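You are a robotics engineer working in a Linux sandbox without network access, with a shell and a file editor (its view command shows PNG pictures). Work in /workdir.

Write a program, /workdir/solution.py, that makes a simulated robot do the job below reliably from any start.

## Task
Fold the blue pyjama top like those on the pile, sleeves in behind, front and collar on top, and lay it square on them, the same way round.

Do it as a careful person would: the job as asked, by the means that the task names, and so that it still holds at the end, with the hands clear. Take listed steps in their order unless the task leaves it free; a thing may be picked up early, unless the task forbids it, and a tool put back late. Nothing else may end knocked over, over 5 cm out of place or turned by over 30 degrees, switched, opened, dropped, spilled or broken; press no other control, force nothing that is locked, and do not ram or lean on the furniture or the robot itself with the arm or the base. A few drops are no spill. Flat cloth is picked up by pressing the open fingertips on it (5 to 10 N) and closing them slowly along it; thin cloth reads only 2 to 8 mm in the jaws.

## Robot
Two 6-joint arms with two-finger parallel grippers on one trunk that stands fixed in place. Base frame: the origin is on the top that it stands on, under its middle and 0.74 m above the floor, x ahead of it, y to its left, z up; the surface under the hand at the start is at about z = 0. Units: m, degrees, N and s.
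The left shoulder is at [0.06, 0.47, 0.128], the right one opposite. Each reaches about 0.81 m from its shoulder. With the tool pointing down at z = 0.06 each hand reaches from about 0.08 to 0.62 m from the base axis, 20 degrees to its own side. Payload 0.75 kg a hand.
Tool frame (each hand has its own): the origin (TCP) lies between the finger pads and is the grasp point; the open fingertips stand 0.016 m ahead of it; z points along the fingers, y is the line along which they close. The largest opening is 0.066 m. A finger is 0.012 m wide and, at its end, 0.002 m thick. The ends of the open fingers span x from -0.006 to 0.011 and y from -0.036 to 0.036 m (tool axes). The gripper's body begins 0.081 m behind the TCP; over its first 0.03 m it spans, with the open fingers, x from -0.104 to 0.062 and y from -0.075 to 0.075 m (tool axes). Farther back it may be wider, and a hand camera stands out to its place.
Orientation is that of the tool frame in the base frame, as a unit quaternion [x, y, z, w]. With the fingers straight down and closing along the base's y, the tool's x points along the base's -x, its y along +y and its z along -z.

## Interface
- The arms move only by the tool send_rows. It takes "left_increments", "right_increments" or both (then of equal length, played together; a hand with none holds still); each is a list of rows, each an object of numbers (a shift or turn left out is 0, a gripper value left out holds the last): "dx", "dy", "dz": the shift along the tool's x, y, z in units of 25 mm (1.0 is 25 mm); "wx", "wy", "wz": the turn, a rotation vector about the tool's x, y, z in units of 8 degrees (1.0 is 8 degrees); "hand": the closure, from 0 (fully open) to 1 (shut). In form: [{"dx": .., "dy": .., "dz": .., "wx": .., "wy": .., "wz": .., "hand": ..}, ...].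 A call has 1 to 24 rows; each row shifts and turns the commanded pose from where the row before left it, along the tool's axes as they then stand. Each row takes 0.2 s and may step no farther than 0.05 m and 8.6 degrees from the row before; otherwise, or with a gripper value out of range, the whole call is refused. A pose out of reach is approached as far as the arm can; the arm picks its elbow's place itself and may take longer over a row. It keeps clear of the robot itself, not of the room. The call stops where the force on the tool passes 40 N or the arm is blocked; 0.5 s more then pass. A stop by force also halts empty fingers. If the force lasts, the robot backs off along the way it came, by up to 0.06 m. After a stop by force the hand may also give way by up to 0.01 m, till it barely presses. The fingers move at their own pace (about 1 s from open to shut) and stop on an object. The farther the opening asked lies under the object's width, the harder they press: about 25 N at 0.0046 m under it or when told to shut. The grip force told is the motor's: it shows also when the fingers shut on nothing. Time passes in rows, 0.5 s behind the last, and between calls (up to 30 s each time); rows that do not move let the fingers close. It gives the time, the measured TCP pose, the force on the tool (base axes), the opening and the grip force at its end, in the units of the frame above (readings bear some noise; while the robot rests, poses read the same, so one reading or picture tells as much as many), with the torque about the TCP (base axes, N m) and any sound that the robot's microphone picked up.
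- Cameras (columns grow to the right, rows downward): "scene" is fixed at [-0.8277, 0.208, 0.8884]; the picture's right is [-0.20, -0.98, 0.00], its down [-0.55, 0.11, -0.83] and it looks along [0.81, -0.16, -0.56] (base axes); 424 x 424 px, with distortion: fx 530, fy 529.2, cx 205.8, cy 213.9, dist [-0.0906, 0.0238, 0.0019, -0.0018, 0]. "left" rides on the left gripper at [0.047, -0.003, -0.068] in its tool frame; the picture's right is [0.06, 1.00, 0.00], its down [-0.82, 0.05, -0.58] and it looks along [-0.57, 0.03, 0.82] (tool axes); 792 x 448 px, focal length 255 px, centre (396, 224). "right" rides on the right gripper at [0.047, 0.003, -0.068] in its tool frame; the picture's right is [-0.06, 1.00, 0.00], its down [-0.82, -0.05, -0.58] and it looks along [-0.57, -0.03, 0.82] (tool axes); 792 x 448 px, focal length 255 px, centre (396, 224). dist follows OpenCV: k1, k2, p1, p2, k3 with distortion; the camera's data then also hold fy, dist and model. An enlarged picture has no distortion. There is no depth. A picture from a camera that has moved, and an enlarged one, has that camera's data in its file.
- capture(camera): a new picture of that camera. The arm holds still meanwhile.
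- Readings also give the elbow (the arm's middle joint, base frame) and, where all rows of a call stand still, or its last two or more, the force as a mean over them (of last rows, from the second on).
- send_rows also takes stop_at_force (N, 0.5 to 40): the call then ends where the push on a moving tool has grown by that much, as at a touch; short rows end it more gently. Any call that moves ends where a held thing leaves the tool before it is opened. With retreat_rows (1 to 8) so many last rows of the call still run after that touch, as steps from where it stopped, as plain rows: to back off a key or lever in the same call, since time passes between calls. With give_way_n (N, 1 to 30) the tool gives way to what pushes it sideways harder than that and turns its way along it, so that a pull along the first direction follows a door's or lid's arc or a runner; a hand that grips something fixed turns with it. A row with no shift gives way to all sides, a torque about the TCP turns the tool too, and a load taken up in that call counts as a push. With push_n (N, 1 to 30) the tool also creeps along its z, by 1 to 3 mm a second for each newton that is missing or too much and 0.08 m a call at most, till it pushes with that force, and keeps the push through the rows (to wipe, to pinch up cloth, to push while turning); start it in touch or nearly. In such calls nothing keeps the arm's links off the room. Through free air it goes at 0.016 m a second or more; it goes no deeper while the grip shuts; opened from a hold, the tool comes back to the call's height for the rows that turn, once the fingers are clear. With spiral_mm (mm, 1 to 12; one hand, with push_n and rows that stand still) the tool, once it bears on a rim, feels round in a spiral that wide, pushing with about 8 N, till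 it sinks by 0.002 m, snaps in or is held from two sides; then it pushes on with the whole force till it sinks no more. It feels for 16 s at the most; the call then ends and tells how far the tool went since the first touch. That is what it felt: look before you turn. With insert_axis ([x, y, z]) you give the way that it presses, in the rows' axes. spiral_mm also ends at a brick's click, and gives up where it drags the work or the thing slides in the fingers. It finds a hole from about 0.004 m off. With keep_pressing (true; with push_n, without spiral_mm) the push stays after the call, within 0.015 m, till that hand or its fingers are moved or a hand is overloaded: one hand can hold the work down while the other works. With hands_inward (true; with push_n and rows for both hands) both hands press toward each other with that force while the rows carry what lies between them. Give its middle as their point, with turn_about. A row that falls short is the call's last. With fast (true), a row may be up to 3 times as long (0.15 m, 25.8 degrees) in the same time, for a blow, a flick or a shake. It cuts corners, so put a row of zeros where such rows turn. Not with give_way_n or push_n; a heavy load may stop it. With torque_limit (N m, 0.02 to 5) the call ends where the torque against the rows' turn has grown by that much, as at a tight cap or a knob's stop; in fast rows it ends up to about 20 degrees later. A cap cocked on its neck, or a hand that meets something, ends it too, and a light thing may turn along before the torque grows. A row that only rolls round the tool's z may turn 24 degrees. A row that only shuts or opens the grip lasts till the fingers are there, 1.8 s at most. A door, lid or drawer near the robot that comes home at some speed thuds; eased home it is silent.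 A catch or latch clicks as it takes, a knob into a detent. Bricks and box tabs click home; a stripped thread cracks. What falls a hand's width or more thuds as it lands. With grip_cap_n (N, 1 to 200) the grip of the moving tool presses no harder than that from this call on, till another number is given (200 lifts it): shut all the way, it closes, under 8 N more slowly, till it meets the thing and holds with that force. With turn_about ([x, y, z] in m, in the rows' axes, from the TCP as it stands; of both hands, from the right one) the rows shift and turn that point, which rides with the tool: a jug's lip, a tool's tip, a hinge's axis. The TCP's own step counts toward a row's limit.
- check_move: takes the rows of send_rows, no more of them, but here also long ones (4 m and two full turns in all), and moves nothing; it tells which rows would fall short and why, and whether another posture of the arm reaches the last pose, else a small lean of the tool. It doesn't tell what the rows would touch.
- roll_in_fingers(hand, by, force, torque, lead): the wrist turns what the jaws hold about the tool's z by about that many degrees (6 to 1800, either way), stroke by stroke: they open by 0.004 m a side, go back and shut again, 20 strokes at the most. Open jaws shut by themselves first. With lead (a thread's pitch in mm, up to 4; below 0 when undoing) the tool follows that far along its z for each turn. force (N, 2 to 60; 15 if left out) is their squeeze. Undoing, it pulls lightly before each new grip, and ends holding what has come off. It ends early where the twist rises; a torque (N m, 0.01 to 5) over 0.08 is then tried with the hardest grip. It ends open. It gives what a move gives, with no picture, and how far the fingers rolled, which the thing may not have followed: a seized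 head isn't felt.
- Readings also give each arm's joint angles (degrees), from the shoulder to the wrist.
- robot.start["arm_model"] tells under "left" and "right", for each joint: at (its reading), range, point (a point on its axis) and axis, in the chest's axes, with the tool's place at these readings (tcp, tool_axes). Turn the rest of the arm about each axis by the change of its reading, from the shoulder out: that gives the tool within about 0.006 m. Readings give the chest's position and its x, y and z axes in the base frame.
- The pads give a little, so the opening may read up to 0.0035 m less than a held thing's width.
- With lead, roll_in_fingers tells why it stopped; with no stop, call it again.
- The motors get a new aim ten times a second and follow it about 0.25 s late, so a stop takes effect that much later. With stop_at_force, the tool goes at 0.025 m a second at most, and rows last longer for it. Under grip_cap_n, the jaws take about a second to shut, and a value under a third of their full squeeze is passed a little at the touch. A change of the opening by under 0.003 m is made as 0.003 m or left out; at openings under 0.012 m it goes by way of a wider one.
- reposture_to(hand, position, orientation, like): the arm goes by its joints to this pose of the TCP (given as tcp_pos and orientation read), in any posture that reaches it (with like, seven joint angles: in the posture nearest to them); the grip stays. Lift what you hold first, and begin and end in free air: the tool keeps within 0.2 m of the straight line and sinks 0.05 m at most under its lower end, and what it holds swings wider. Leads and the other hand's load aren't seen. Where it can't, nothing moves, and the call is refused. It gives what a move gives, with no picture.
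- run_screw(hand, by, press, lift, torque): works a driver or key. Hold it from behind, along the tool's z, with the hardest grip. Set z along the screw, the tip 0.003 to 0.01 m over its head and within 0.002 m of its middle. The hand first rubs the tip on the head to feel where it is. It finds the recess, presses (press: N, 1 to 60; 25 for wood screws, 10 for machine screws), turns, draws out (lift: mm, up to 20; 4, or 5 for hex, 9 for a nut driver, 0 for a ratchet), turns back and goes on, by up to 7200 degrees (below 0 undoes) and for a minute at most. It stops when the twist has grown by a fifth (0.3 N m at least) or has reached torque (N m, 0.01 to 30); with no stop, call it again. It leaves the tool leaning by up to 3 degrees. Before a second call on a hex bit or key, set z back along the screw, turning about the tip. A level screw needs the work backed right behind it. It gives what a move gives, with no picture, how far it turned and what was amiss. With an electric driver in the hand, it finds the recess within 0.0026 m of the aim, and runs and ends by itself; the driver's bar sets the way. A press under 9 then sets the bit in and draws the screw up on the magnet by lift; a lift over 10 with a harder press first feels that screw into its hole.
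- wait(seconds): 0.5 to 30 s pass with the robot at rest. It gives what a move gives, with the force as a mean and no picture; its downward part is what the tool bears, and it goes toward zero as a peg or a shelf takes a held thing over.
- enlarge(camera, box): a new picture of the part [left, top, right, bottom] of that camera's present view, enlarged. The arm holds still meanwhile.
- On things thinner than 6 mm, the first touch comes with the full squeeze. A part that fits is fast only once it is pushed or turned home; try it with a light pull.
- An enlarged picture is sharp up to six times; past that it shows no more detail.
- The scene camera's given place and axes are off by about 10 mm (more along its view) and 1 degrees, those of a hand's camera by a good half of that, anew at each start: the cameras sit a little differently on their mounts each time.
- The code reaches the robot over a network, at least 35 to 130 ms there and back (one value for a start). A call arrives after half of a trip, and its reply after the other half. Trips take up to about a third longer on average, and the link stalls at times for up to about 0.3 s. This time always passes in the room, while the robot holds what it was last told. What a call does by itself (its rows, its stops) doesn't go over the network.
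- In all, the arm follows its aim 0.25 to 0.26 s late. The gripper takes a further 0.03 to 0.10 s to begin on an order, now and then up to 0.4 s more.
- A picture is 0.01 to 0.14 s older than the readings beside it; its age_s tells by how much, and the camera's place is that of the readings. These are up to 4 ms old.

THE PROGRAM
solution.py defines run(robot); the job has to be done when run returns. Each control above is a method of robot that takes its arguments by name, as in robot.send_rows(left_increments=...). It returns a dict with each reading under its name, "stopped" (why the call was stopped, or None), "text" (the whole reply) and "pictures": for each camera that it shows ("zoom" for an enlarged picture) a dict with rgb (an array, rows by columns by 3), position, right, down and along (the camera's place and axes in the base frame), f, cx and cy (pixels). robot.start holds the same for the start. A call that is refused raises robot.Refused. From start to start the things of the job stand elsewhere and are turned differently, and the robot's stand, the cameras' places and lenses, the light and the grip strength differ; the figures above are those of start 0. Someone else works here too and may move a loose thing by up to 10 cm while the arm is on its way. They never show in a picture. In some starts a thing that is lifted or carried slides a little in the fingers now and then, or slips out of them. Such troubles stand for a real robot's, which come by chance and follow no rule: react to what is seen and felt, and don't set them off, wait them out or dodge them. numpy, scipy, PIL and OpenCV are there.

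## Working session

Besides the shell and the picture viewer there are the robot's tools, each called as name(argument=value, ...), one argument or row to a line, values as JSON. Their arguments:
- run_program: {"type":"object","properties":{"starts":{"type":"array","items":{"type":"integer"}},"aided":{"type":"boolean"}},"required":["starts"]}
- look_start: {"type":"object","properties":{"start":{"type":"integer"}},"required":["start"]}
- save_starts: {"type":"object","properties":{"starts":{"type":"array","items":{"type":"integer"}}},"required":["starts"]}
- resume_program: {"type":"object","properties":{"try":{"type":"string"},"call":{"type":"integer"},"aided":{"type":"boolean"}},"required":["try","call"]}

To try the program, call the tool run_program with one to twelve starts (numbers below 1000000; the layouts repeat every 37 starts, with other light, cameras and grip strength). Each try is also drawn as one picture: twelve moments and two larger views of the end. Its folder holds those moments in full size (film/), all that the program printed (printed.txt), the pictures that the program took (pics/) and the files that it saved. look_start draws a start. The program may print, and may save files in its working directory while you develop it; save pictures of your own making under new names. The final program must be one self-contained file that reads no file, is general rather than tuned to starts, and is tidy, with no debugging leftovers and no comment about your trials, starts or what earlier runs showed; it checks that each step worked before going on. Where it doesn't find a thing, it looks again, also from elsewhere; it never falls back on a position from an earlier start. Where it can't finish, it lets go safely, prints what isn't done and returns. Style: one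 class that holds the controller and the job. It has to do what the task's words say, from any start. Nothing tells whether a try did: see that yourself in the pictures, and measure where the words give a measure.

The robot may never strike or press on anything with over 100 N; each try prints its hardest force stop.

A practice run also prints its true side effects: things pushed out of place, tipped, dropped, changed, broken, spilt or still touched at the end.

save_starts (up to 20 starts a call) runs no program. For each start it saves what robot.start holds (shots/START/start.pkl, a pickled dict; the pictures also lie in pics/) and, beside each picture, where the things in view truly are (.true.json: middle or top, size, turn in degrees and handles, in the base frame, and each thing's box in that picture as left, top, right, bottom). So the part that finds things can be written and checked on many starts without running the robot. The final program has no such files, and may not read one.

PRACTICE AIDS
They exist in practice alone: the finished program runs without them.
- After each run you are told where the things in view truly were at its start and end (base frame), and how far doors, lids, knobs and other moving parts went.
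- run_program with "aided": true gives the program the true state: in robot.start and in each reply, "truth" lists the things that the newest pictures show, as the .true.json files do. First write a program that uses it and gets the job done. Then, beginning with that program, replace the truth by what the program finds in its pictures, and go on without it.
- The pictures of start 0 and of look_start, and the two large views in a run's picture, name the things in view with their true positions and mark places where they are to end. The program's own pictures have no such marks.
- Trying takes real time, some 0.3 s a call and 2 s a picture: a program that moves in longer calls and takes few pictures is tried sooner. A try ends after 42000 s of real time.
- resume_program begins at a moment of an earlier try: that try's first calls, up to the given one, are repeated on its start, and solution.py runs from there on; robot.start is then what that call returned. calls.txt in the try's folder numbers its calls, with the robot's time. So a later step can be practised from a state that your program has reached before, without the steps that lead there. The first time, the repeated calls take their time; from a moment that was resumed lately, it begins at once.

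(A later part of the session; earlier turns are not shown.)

```bash
cd /workdir && cat build.sh && cat src/a_head.py
```

```text
#!/bin/bash
# build.sh EXPERIMENT : development build
cd /workdir; cat src/[a-c]_*.py src/dev.py src/$1.py > solution.py; cp solution.py tools/sol.py; python3 -m py_compile solution.py && date
"""Fold the blue pyjama top and lay it on the pile."""
import itertools

import cv2
import numpy as np
from scipy import ndimage
from scipy.optimize import least_squares
from scipy.spatial.transform import Rotation

SIDES = ("left", "right")
SIGN = {"left": 1, "right": -1}
UP = np.array([0.0, 0.0, 1.0])

# The arm: shoulder, links, joint limits, and the fingers in the tool frame.
SHOULDER = {hand: np.array([0.06, 0.47 * SIGN[hand], 0.128]) for hand in SIDES}
UPPER_ARM, FOREARM, HAND = np.array([0.06, 0.0, 0.3]), 0.3, 0.2
JOINT_MIN = np.array([-170.0, -100.0, 14.0, -170.0, -100.0, -168.0])
JOINT_MAX = np.array([170.0, 67.0, 173.0, 170.0, 121.0, 168.0])
FLANGE_TO_TOOL = np.array([[0.0, 0.0, 1.0], [0.0, 1.0, 0.0], [-1.0, 0.0, 0.0]])
FINGER_TIPS = np.array([[0.0063, -0.0347, 0.02], [0.0063, 0.0347, 0.02]])
TIP = 0.016

# The print on a folded top: x across it, y toward the collar, z above the table.
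STARS = np.array([[-0.0094, -0.0209, 0.0492], [0.0398, -0.0552, 0.0513], [-0.0565, -0.0582, 0.0493],
                  [-0.0616, -0.0008, 0.0421], [0.0437, 0.0009, 0.0421]])

# The map of the table: its columns run along x and its rows along y.
CELL, MAP_CORNER, MAP_SHAPE = 0.002, np.array([-0.2, -0.7]), (700, 450)
MAP = np.stack(np.meshgrid(np.arange(MAP_SHAPE[1]), np.arange(MAP_SHAPE[0])), -1) * CELL + MAP_CORNER

# Spread of the joints' zero errors (degrees) and of the camera's seat (mm, degrees).
ERROR_SPREAD = np.array([1.5, 1.0, 1.2, 2.5, 2.5, 2.5, 4.0, 4.0, 4.0, 0.6, 0.6, 0.6])


class GiveUp(Exception):
    """A step cannot be done."""


def unit(v):
    v = np.asarray(v, float)
    return v / np.linalg.norm(v)


def heading(v):
    return np.degrees(np.arctan2(v[1], v[0]))


def direction(angle):
    return np.array([np.cos(np.radians(angle)), np.sin(np.radians(angle))])


def wrap(angle):
    return (angle + 180.0) % 360.0 - 180.0


def at(xy, z):
    return np.array([xy[0], xy[1], z], float)


def rot(axis, angle):
    """Rotation by so many degrees about axis 0, 1 or 2."""
    c, s = np.cos(np.radians(angle)), np.sin(np.radians(angle))
    i, j = (axis + 1) % 3, (axis + 2) % 3
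    m = np.eye(3)
    m[i, i], m[i, j], m[j, i], m[j, j] = c, -s, s, c
    return m


def tool(yaw, lean=0.0, roll=0.0):
    """Fingers down, leaning toward the heading yaw and closing across it, then rolled."""
    return rot(2, yaw) @ rot(1, 180.0 - lean) @ rot(2, -roll)


def forward(hand, q):
    """TCP position and tool axes for six joint angles."""
    s = -SIGN[hand]
    upper = rot(2, s * q[0]) @ rot(1, q[1])
    fore = upper @ rot(1, q[2] - 90.0)
    flange = fore @ rot(0, s * q[3]) @ rot(1, q[4]) @ rot(0, s * q[5])
    p = SHOULDER[hand] + upper @ UPPER_ARM + FOREARM * fore[:, 0] + HAND * flange[:, 0]
    return p, flange @ FLANGE_TO_TOOL


def inverse(hand, p, axes):
    """Elbow-up joint angles for a TCP pose, or None beyond the arm's length."""
    s, upper = -SIGN[hand], np.linalg.norm(UPPER_ARM)
    wrist = p - HAND * axes[:, 2] - SHOULDER[hand]
    out, span = np.hypot(wrist[0], wrist[1]), np.linalg.norm(wrist)
    if not 0.06 < span < upper + FOREARM:
        return None
    rise = np.arctan2(wrist[2], out) + np.arccos((upper ** 2 + span ** 2 - FOREARM ** 2) / (2 * upper * span))
    shoulder = 90.0 - np.degrees(rise + np.arctan2(UPPER_ARM[0], UPPER_ARM[2]))
    dip = -heading([out - upper * np.cos(rise), wrist[2] - upper * np.sin(rise)])
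    m = (rot(2, heading(wrist)) @ rot(1, dip)).T @ axes @ FLANGE_TO_TOOL.T
    return np.array([s * heading(wrist), shoulder, dip - shoulder + 90.0, s * heading([-m[2, 0], m[1, 0]]),
                     np.degrees(np.arccos(np.clip(m[0, 0], -1, 1))), s * heading([m[0, 2], m[0, 1]])])


def segment_distance(point, a, b):
    t = np.clip((point - a) @ (b - a) / max((b - a) @ (b - a), 1e-12), 0, 1)
    return np.linalg.norm(point - a - t * (b - a))


def project(view, points):
    """Pixels and depths of points of the base frame."""
    v = (np.asarray(points) - view["origin"]) @ view["axes"]
    return view["centre"] + view["f"] * v[..., :2] / np.maximum(v[..., 2:], 1e-3), v[..., 2]


def on_plane(view, pixels, z=0.0):
    """Where the rays of pixels meet the level z."""
    xy = (np.asarray(pixels, float) - view["centre"]) / view["f"]
    rays = np.concatenate([xy, np.ones_like(xy[..., :1])], -1) @ view["axes"].T
    return view["origin"] + rays * (z - view["origin"][2]) / np.minimum(rays[..., 2:], -1e-3)


def fit_rigid(model, seen):
    """Turn (degrees) and shift that lay model points on seen points, in the plane."""
    a, b = model - model.mean(0), seen - seen.mean(0)
    angle = heading([(a * b).sum(), (a[:, 0] * b[:, 1] - a[:, 1] * b[:, 0]).sum()])
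    return angle, seen.mean(0) - rot(2, angle)[:2, :2] @ model.mean(0)


def largest_blob(mask):
    labels, count = ndimage.label(mask, np.ones((3, 3)))
    return labels == 1 + np.argmax(np.bincount(labels.ravel())[1:]) if count else mask


def disc(radius):
    return cv2.getStructuringElement(cv2.MORPH_ELLIPSE, (2 * radius + 1, 2 * radius + 1))


def opened(mask, radius):
    return cv2.morphologyEx(mask.astype(np.uint8), cv2.MORPH_OPEN, disc(radius)) > 0


def closed(mask, radius):
    return cv2.morphologyEx(mask.astype(np.uint8), cv2.MORPH_CLOSE, disc(radius)) > 0


def grown(mask, radius):
    return cv2.dilate(mask.astype(np.uint8), disc(radius)) > 0


def colours(view):
    """The picture's channels, smoothed and scaled so that the table is white."""
    rgb = cv2.GaussianBlur(view["rgb"].astype(np.float32), (0, 0), 0.9) / view["white"]
    return rgb[..., 0], rgb[..., 1], rgb[..., 2]


def pink_mask(view):
    r, g, b = colours(view)
    return opened((r + 0.02 > 1.17 * (g + 0.02)) & (b > 0.97 * g) & (r < 2.3 * g) & (r > 0.12), 1)


def blue_mask(rgb):
    """The blue cloth in a picture whose colours are scaled so that the table is white."""
    r, g, b = np.moveaxis(cv2.GaussianBlur(rgb, (0, 0), 0.7), -1, 0)
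    return (b - r > 0.055 + 0.14 * b) & (g - r > 0.33 * (b - r)) & (b > g)


def garment(mosaic):
    """The cells of the map that the blue top covers."""
    return ndimage.binary_fill_holes(largest_blob(closed(opened(blue_mask(mosaic), 1), 2)))


def print_blobs(view, cloth):
    """Middles and areas of the light patches that the cloth's mask encloses."""
    red = colours(view)[0] + colours(view)[1]
    labels, count = ndimage.label(ndimage.binary_fill_holes(cloth) & ~cloth)
    blobs = []
    for index in range(1, count + 1):
        hole = labels == index
        if hole.sum() < 6:
            continue
        near = grown(hole, 2)
        ground, light = np.median(red[grown(hole, 4) & ~near]), np.percentile(red[hole], 90)
        if light > 1.15 * ground and np.percentile(red[near], 3) > 0.6 * ground:
            weight = np.clip(((red - ground) / (light - ground) - 0.2) / 0.6, 0, 1) * near
            blobs.append((*ndimage.center_of_mass(weight)[::-1], weight.sum()))
    return np.array(sorted(blobs, key=lambda blob: -blob[2])[:8]).reshape(-1, 3)


def match_stars(view, cloth, z):
    """Which stars of the print show at which pixels, or None."""
    blobs = print_blobs(view, cloth)
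    if len(blobs) < 4:
        return None
    seen, model, best = on_plane(view, blobs[:, :2], z)[:, :2], STARS[:, :2], None
    for big, other, star in itertools.product(range(2), range(len(seen)), range(1, 5)):
        if other == big:
            continue
        got = complex(*(seen[other] - seen[big])) / complex(*(model[star] - model[0]))
        if not 0.7 < abs(got) < 1.4:
            continue
        laid = (model - model[0]) @ np.array([[got.real, got.imag], [-got.imag, got.real]]) + seen[big]
        gaps = np.linalg.norm(laid[:, None] - seen[None], axis=2)
        cost = np.minimum(gaps.min(1), 0.018).sum() + 0.02 * big
        stars = np.flatnonzero(gaps.min(1) < 0.018)
        if len(stars) >= 4 and (best is None or cost < best[0]):
            best = (cost, stars, blobs[gaps.argmin(1)[stars], :2])
    return best and best[1:]


def finger_tips(brightest):
    """Pixels of the open fingers' upper corners, from each pixel's greatest brightness so far."""
    labels, _ = ndimage.label(opened(brightest[:300] < 0.55, 1))
    tips = []
    for side, column in ((1, 190), (-1, 600)):
        rows, cols = np.nonzero(labels == np.bincount(labels[200:260, column], minlength=2)[1:].argmax() + 1)
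        if not len(rows):
            return None
        corner = np.argmax(side * cols - 1.5 * rows)
        tips.append([cols[corner], rows[corner]])
    tips = np.array(tips, float)
    return tips if (np.abs(tips - [[303, 175], [489, 175]]) < 45).all() else None


def to_cell(xy):
    """Column and row in the map of the table."""
    return (np.asarray(xy)[..., :2] - MAP_CORNER) / CELL


def to_spot(cell):
    return np.asarray(cell) * CELL + MAP_CORNER
```

```bash
cd /workdir && cat src/b_ctrl.py
```

```text
class Folder:
    """The arms' controller and the folding job."""

    def __init__(self, robot):
        self.robot = robot
        self.state = robot.start
        self.errors = {hand: np.zeros(12) for hand in SIDES}
        self.command = {hand: self.read_pose(hand) for hand in SIDES}
        self.seat = {}
        for hand in SIDES:
            p, axes = self.command[hand]
            picture = robot.start["pictures"][hand]
            self.seat[hand] = (axes.T @ (picture["position"] - p), axes.T @ self.camera_axes(picture))
        self.white = {hand: None for hand in SIDES}
        self.brightest = {hand: np.zeros((448, 792), np.float32) for hand in SIDES}
        self.pile = None

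    # ------------------------------------------------------------------ motion

    def read_pose(self, hand):
        return (np.array(self.state[hand + "_tcp_pos"], float),
                Rotation.from_quat(self.state[hand + "_orientation"]).as_matrix())

    def true_joints(self, hand, pose):
        q = inverse(hand, *pose)
        if q is None:
            q = np.array(self.state[hand + "_joint angles"])[[0, 1, 3, 4, 5, 6]]
        return q + self.errors[hand][:6]

    def pose(self, hand):
        """Where the hand truly is."""
        return forward(hand, self.true_joints(hand, self.read_pose(hand)))

    def aim(self, hand):
        """Where the hand is told to be, in true terms."""
        return forward(hand, self.true_joints(hand, self.command[hand]))

    def gap(self, hand):
        return self.state[hand + "_finger_gap"]

    def solve(self, hand, p, axes):
        """Joint angles for a pose within the limits and clear of the post, or None."""
        q = inverse(hand, p, axes)
        if q is None:
            return None
        read = q - self.errors[hand][:6]
        if (read < JOINT_MIN).any() or (read > JOINT_MAX).any() or q[4] < 8 or abs(q[3]) > 110:
            return None
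        if segment_distance(np.zeros(2), (p - 0.08 * axes[:, 2])[:2], (p - HAND * axes[:, 2])[:2]) < 0.105:
            return None
        return q

    def facing(self, hand, p, lean=0.0, roll=0.0):
        """A pose in the arm's own plane that leans outward as little beyond lean as reach allows."""
        p = np.asarray(p, float)
        for tilt in np.arange(lean, 95.0, 1.0):
            axes = tool(heading(p - SHOULDER[hand]), tilt, roll)
            q = inverse(hand, p, axes)
            if q is not None and q[2] > 30 + min(max(tilt - 45, 0), 30) * -0.3 and q[4] < 116:
                return p, axes
        raise GiveUp(f"the {hand} hand cannot reach {p.round(2)}")

    def nearest(self, hand, p, axes):
        """The pose, leant outward in the arm's plane as far as reach demands."""
        p = np.asarray(p, float)
        hinge = np.cross(unit(at(p - SHOULDER[hand], 0.0)), UP)
        for tilt in range(0, 92, 2):
            turned = Rotation.from_rotvec(tilt * hinge, degrees=True).as_matrix() @ axes
            q = self.solve(hand, p, turned)
            if q is not None and q[2] > 27 and q[4] < 117:
                return p, turned
        raise GiveUp(f"the {hand} hand cannot reach {p.round(2)}")

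    def play(self, paths, grip=None, **options):
        """Send each hand through its true poses, one a row. Tells whether it got there."""
        count = max(len(path) for path in paths.values())
        rows = {hand: [] for hand in paths}
        for hand, path in paths.items():
            for index in range(count):
                q = inverse(hand, *path[min(index, len(path) - 1)])
                if q is None:
                    raise GiveUp(f"the {hand} hand's way leaves its reach")
                rows[hand].append(forward(hand, q - self.errors[hand][:6]))
        for first in range(0, count, 24):
            increments = {}
            for hand in paths:
                closure = grip.get(hand) if isinstance(grip, dict) else grip
                closure = None if closure is None else np.broadcast_to(closure, count)
                increments[hand + "_increments"] = [
                    self.row(hand, rows[hand][index], None if closure is None else closure[index])
                    for index in range(first, min(first + 24, count))]
            self.state = self.robot.send_rows(**increments, **options)
            if not self.follow(paths):
                return False
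        return True

    def row(self, hand, pose, closure):
        p, axes = self.command[hand]
        shift = axes.T @ (pose[0] - p) / 0.025
        turn = Rotation.from_matrix(axes.T @ pose[1]).as_rotvec(degrees=True) / 8
        self.command[hand] = pose
        row = dict(zip(("dx", "dy", "dz", "wx", "wy", "wz"), map(float, (*shift, *turn))))
        return row if closure is None else dict(row, hand=float(closure))

    def follow(self, hands):
        """Take over the measured pose as the command where the robot has done so."""
        astray = any(np.linalg.norm(self.read_pose(hand)[0] - self.command[hand][0]) > 0.035 for hand in hands)
        if self.state["stopped"] or astray or "measured one" in self.state["text"]:
            for hand in hands:
                self.command[hand] = self.read_pose(hand)
            return False
        return True

    @staticmethod
    def sample(curves, step, turn):
        """Cut curves (functions from 0..1 to a pose) into rows that are played together."""
        fine = np.linspace(0, 1, 25)
        effort = np.zeros(len(fine) - 1)
        for curve in curves.values():
            poses = [curve(t) for t in fine]
            for index, (a, b) in enumerate(zip(poses, poses[1:])):
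                angle = np.degrees(Rotation.from_matrix(a[1].T @ b[1]).magnitude())
                effort[index] = max(effort[index], np.linalg.norm(b[0] - a[0]) / step, angle / turn)
        total = np.concatenate([[0], np.cumsum(effort + 1e-9)])
        times = np.interp(np.linspace(0, total[-1], int(np.ceil(total[-1])) + 1)[1:], total, fine)
        return {hand: [curve(t) for t in times] for hand, curve in curves.items()}

    def route(self, goals, step=0.04, turn=7.0):
        """Rows through successive goals ({hand: pose}), straight from each to the next."""
        now = {hand: self.aim(hand) for hand in SIDES if any(hand in goal for goal in goals)}
        paths = {hand: [] for hand in now}
        for goal in goals:
            curves = {hand: self.straight(hand, now[hand], goal.get(hand, now[hand])) for hand in now}
            for hand, path in self.sample(curves, step, turn).items():
                paths[hand] += path
                now[hand] = path[-1]
        return paths

    @staticmethod
    def straight(hand, start, end):
        """The TCP goes along a line while the wrist turns the way its joints do."""
        qa, qb = inverse(hand, *start), inverse(hand, *end)
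        if qa is None or qb is None:
            raise GiveUp(f"the {hand} hand cannot reach {end[0].round(2)}")
        spin = Rotation.from_matrix(start[1].T @ end[1]).as_rotvec()
        if np.linalg.norm(spin) < np.radians(60):
            return lambda t: (start[0] + t * (end[0] - start[0]), start[1] @ Rotation.from_rotvec(t * spin).as_matrix())
        return lambda t: (start[0] + t * (end[0] - start[0]), forward(hand, qa + t * (qb - qa))[1])

    def move(self, *goals, step=0.04, turn=7.0, grip=None, **options):
        return self.play(self.route(goals, step, turn), grip, **options)

    def travel(self, goal, grip=None):
        """Go quickly through free air, by the joints."""
        for _ in range(3):
            curves = {}
            for hand, pose in goal.items():
                qa, qb = inverse(hand, *self.aim(hand)), inverse(hand, *pose)
                if qb is None:
                    raise GiveUp(f"the {hand} hand cannot reach {pose[0].round(2)}")
                curves[hand] = lambda t, hand=hand, qa=qa, qb=qb: forward(hand, qa + t * (qb - qa))
            paths = self.sample(curves, 0.08, 17.0)
            if self.play({hand: path + path[-1:] for hand, path in paths.items()}, grip, fast=True):
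                return True
        return False

    def still(self, hands, rows):
        return {hand: [self.aim(hand)] * rows for hand in hands}

    def lifted(self, hands, height):
        return {hand: (self.aim(hand)[0] + height * UP, self.aim(hand)[1]) for hand in hands}

    @staticmethod
    def touching(xy, axes, z=0.0):
        """The pose at which the fingertips stand on the level z at xy."""
        drop = max(-(axes @ [x, 0.0, TIP])[2] for x in (-0.006, 0.011))
        return at(xy, z + drop) - at(axes @ [0.0, 0.0, TIP], 0.0), axes

    def pinch_pose(self, hand, xy, across, lean=0.0, z=0.0, flips=(0, 180)):
        """A pose on xy that closes across the given heading and leans toward it by about lean."""
        offers = []
        for flip, tilt in itertools.product(flips, np.arange(-45, 46, 5.0)):
            pose = self.touching(xy, tool(across, tilt, flip), z)
            qs = [self.solve(hand, pose[0] + rise * UP, pose[1]) for rise in (-0.01, 0.07)]
            if all(q is not None and q[2] > 25 for q in qs) and (pose[1] @ [-0.104, 0, -0.097])[2] > 0.015:
                offers.append((abs(tilt - lean) + 0.1 * abs(qs[0][5]) + 0.05 * abs(qs[0][3]), pose))
        if not offers:
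            raise GiveUp(f"the {hand} hand cannot pinch at {np.round(xy, 2)}")
        return min(offers, key=lambda offer: offer[0])[1]

    def press(self, hands, closure, force):
        """Push the fingertips down while the jaws take the given closures."""
        before = {hand: self.command[hand] for hand in hands}
        done = self.play(self.still(hands, len(closure)), closure, push_n=force)
        for hand in hands if done else ():
            p, axes = before[hand]
            self.command[hand] = (p + axes[:, 2] * ((self.read_pose(hand)[0] - p) @ axes[:, 2] + 0.008), axes)

    def pinch(self, poses, opening=0.066, force=6.0):
        """Come down on the poses from above, press, and gather the cloth. Tells whether all hands hold some."""
        start = 1 - opening / 0.066
        self.travel({hand: self.nearest(hand, p + 0.09 * UP, axes) for hand, (p, axes) in poses.items()}, start)
        self.move({hand: (p + 0.02 * UP, axes) for hand, (p, axes) in poses.items()},
                  {hand: (p + 0.002 * UP, axes) for hand, (p, axes) in poses.items()}, step=0.03)
        self.press(list(poses), np.r_[np.full(4, start), np.linspace(start, 1, 2 + int(opening / 0.025))[1:]], force)
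        if any(self.gap(hand) > 0.012 for hand in poses):
            self.play(self.still(poses, 2), 1.0)
        return all(self.gap(hand) > 0.0012 for hand in poses)

    def release(self, hands, opening=0.04, rise=0.08):
        self.play(self.still(hands, 2), 1 - opening / 0.066)
        self.move({hand: self.nearest(hand, *pose) for hand, pose in self.lifted(hands, rise).items()})

    def home(self, hand):
        return self.facing(hand, [0.30, 0.36 * SIGN[hand], 0.32], 0)

    # ----------------------------------------------------------------- cameras

    @staticmethod
    def camera_axes(picture):
        return Rotation.from_matrix(np.c_[picture["right"], picture["down"], picture["along"]]).as_matrix()

    def camera(self, hand, q, errors):
        """True place and axes of a hand's camera for joint readings q."""
        p, axes = forward(hand, q + errors[:6])
        place, turn = self.seat[hand]
        return p + axes @ (place + errors[6:9] / 1000), axes @ turn @ Rotation.from_rotvec(errors[9:], True).as_matrix()

    def look(self, hand, box=None):
        """A picture of a hand's camera, whole or a box enlarged, with the camera's true pose."""
        if box is None:
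            picture = self.robot.capture(camera=hand)["pictures"][hand]
        else:
            picture = self.robot.enlarge(camera=hand, box=box)["pictures"]["zoom"]
        axes = self.camera_axes(picture) @ self.seat[hand][1].T
        q = self.true_joints(hand, (picture["position"] - axes @ self.seat[hand][0], axes)) - self.errors[hand][:6]
        view = dict(hand=hand, q=q, rgb=picture["rgb"], f=picture["f"],
                    centre=np.array([picture["cx"], picture["cy"]]) - 0.5)
        view["origin"], view["axes"] = self.camera(hand, q, self.errors[hand])
        view["white"] = self.table_colour(view)
        return view

    def table_colour(self, view):
        """The bare table's colour in a picture; its last known colour if too little of it shows."""
        rows, cols = np.mgrid[2:view["rgb"].shape[0]:4, 2:view["rgb"].shape[1]:4]
        spots = on_plane(view, np.stack([cols, rows], -1))
        rgb = view["rgb"][rows, cols].astype(np.float32) + 1
        known = self.white[view["hand"]]
        tint = rgb / (1.0 if known is None else known / known.max())
        grey = tint.max(-1) < (1.35 if known is None else 1.15) * tint.min(-1)
        grey &= (np.abs(spots[..., 0] - 0.2) < 0.22) & (np.abs(spots[..., 1]) < 0.6)
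        grey &= rgb.mean(-1) > 0.5 * np.percentile(rgb.mean(-1), 90)
        if grey.sum() > 500:
            self.white[view["hand"]] = np.median(rgb[grey], axis=0)
        elif known is None:
            return np.percentile(rgb, 85, axis=(0, 1)).astype(np.float32)
        return self.white[view["hand"]]

    @staticmethod
    def box_around(pixels, margin):
        """The smallest box of the picture's shape that holds the pixels."""
        low, high = np.min(pixels, 0) - margin, np.max(pixels, 0) + margin
        size = np.array([792, 448]) * np.clip(((high - low) / [792, 448]).max(), 0.2, 1.0)
        corner = np.clip((low + high - size) / 2, 0, [792, 448] - size)
        return [int(round(v)) for v in (*corner, *(corner + size))]

    # ------------------------------------------------------------- calibration

    def sight_pile(self, hand):
        """Picture the pile. Gives its rough place and, if they show, its stars' pixels."""
        view = self.look(hand)
        self.brightest[hand] = np.maximum(self.brightest[hand], sum(colours(view)) / 3)
        pink = largest_blob(closed(pink_mask(view), 2))
        if pink.sum() < 250:
            return None, None
        pixels = np.argwhere(pink)[:, ::-1]
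        place = on_plane(view, pixels, 0.045).mean(0)
        view = self.look(hand, self.box_around(pixels, 8))
        match = match_stars(view, largest_blob(pink_mask(view)), 0.048)
        if match is None:
            return place, None
        return place, dict(view, rgb=None, stars=match[0], pixels=match[1])

    def find_pile(self):
        """Search the table with both cameras for the pile."""
        for x, y, yaw in ((0.30, 0.34, -10), (0.20, 0.25, -20), (0.40, 0.45, 0), (0.32, 0.15, -60)):
            self.travel({hand: (np.array([x, y * SIGN[hand], 0.33]), tool(yaw * SIGN[hand], -2)) for hand in SIDES}, 0)
            places = [self.sight_pile(hand)[0] for hand in SIDES]
            places = [place for place in places if place is not None]
            if places:
                return max(places, key=lambda place: abs(place[1]))
        raise GiveUp("no pile in sight")

    def pile_points(self, pile):
        return STARS @ rot(2, pile[2]).T + [pile[0], pile[1], 0.0]

    def star_pixels(self, hand, q, errors, points):
        origin, axes = self.camera(hand, q, errors)
        v = (points - origin) @ axes
        return v[:, :2] / v[:, 2:], v[:, 2]

    def telling_poses(self, hand, place, count):
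        """Poses that show the pile and together tell most about the arm's errors."""
        random = np.random.default_rng(0)
        points = self.pile_points([place[0], place[1], 0.0])
        rim = place + 0.1 * np.array([[1, 0, 0], [-1, 0, 0], [0, 1, 0], [0, -1, 0]])
        offers = []
        for _ in range(12000):
            p = random.uniform([0.2, -0.08, 0.16], [0.42, 0.55, 0.36]) * [1, SIGN[hand], 1]
            axes = tool(heading(p - SHOULDER[hand]) + random.uniform(-50, 50), random.uniform(-35, 45),
                        random.uniform(-120, 120))
            u, v = self.free_pixels(hand, p, axes, rim)
            if not ((np.abs(u) < 1.2) & (v > -0.82) & ((v < -0.25) | (np.abs(u) < 0.4 + 0.3 * v)) & (v < 0.6)).all():
                continue
            q = self.solve(hand, p, axes)
            if q is None or q[2] < 30 or q[4] < 20 or abs(q[3]) > 60 or abs(q[5]) > 130 or q[4] > 115:
                continue
            if (p - HAND * axes[:, 2])[0] < 0.17:
                continue
            base = self.star_pixels(hand, q, np.zeros(12), points)[0]
            slope = [self.star_pixels(hand, q, 0.01 * e * ERROR_SPREAD, points)[0] - base for e in np.eye(12)]
            slope += [self.star_pixels(hand, q, np.zeros(12), points + 0.001 * e)[0] - base for e in np.eye(3)[:2]]
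            slope = np.array(slope).reshape(14, -1) / 0.01 / 0.003
            offers.append((q, slope @ slope.T))
            if len(offers) >= 120:
                break
        chosen, knowledge = [], np.eye(14)
        while offers and len(chosen) < count:
            q, gain = offers.pop(int(np.argmax([np.linalg.slogdet(knowledge + gain)[1] for _, gain in offers])))
            chosen.append(q)
            knowledge = knowledge + gain
        ordered = [inverse(hand, *self.aim(hand))]
        while chosen:
            ordered.append(chosen.pop(int(np.argmin([np.abs(q - ordered[-1]).max() for q in chosen]))))
        return [forward(hand, q) for q in ordered[1:]]

    def free_pixels(self, hand, p, axes, points):
        place, turn = self.seat[hand]
        v = (points - p - axes @ place) @ axes @ turn
        return (v[:, :2] / np.maximum(v[:, 2:], 1e-3)).T

    def fit_errors(self, sights):
        """Fit both arms' errors and the pile's pose to the sights. Gives each sight's miss in degrees."""
        first = sights[0]
        tips = {hand: finger_tips(self.brightest[hand]) for hand in SIDES}
        yaw, shift = fit_rigid(STARS[first["stars"], :2], on_plane(first, first["pixels"], 0.048)[:, :2])

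        def misses(x):
            points = self.pile_points(x[24:])
            return [self.star_pixels(s["hand"], s["q"], x[12 * SIDES.index(s["hand"]):][:12], points[s["stars"]])[0]
                    - (s["pixels"] - s["centre"]) / s["f"] for s in sights]

        def residuals(x):
            parts = [miss.ravel() / 0.003 for miss in misses(x)] + [x[:24] / np.tile(ERROR_SPREAD, 2)]
            for hand, errors in zip(SIDES, x[:24].reshape(2, 12)):
                if tips[hand] is not None:
                    place, turn = self.seat[hand]
                    v = (FINGER_TIPS - place - errors[6:9] / 1000) @ turn
                    v = v @ Rotation.from_rotvec(errors[9:], True).as_matrix()
                    seen = (tips[hand] - [395.5, 223.5]) / 255.3
                    parts.append((v[:, :2] / v[:, 2:] - seen).ravel() / 0.006)
            return np.concatenate(parts)

        x = np.r_[np.zeros(24), shift, yaw]
        for loss in ("linear", "soft_l1"):
            x = least_squares(residuals, x, loss=loss, f_scale=2.0, x_scale="jac", max_nfev=30).x
        self.errors = dict(zip(SIDES, x[:24].reshape(2, 12)))
        self.pile = x[24:]
        return np.array([np.degrees(np.abs(miss).mean()) for miss in misses(x)])

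    def calibrate(self):
        """Learn where hands and cameras truly are from many looks at the print on the pile."""
        place = self.find_pile()
        sights = []
        for hand in sorted(SIDES, key=lambda hand: -SIGN[hand] * place[1]):
            other = SIDES[1 - SIDES.index(hand)]
            self.travel({other: self.facing(other, [0.33, 0.52 * SIGN[other], 0.36], 20), hand: self.home(hand)})
            for pose in self.telling_poses(hand, place, 8):
                self.travel({hand: pose})
                self.state = self.robot.wait(seconds=0.5)
                sight = self.sight_pile(hand)[1]
                if sight:
                    sights.append(sight)
            misses = self.fit_errors(sights)
            place = at(self.pile, 0.045)
            self.travel({hand: self.home(hand)})
        self.sights = sights
        return misses

    # --------------------------------------------------------------- top view

    def from_above(self, view, z=0.004):
        """A picture laid onto the map of the table: its colours, and where it shows anything."""
        pixels, depth = project(view, np.dstack([MAP, np.full(MAP_SHAPE, z)]))
        pixels = pixels.astype(np.float32)
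        rgb = cv2.remap(view["rgb"].astype(np.float32) / view["white"], pixels, None, cv2.INTER_LINEAR)
        whole = dict(view, f=255.3, centre=np.array([395.5, 223.5]))
        free = (~grown(self.brightest[view["hand"]] < 0.55, 4)).astype(np.uint8)
        shown = cv2.remap(free, project(whole, np.dstack([MAP, np.full(MAP_SHAPE, z)]))[0].astype(np.float32), None,
                          cv2.INTER_NEAREST) > 0
        shown &= (depth > 0.05) & (pixels > 1).all(-1) & (pixels < [790, 446]).all(-1)
        return rgb, shown

    def overlook(self, hand, spot):
        """A pose whose camera sees a band along x through the spot, clear of the fingers."""
        offers = []
        for tilt, height in itertools.product(range(-4, 56, 4), np.arange(0.32, 0.53, 0.03)):
            axes = tool(-90 * SIGN[hand], tilt)
            ray = axes @ rot(1, -8) @ UP
            p = at(spot, 0.0) + ray * height / ray[2] - axes @ self.seat[hand][0]
            q = self.solve(hand, p, axes)
            if q is not None and q[2] > 27 and q[4] < 118 and abs(q[3]) < 80:
                offers.append((abs(tilt) - 120 * height, (p, axes)))
        return min(offers, key=lambda offer: offer[0])[1] if offers else self.home(hand)

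    def survey(self, centre, wide=True):
        """The table from above around a spot, put together from the steepest view of each cell."""
        steepest, mosaic = np.zeros(MAP_SHAPE), np.zeros(MAP_SHAPE + (3,), np.float32)
        for inner in SIDES:
            offsets = {hand: SIGN[hand] * (0.08 if hand == inner else 0.31) for hand in SIDES}
            self.travel({hand: self.overlook(hand, centre + np.array([0.0, offsets[hand]])) for hand in SIDES}, 0)
            self.state = self.robot.wait(seconds=0.5)
            for hand in SIDES if wide else (inner,):
                view = self.look(hand)
                rgb, shown = self.from_above(view)
                steep = view["origin"][2] / np.linalg.norm(MAP - view["origin"][:2], axis=2).clip(0.05)
                steep *= shown * np.where(grown(opened((rgb.max(2) < 0.3) & ~blue_mask(rgb), 4), 3), 0.01, 1.0)
                mosaic[steep > steepest] = rgb[steep > steepest]
                steepest = np.maximum(steepest, steep)
        return mosaic
```

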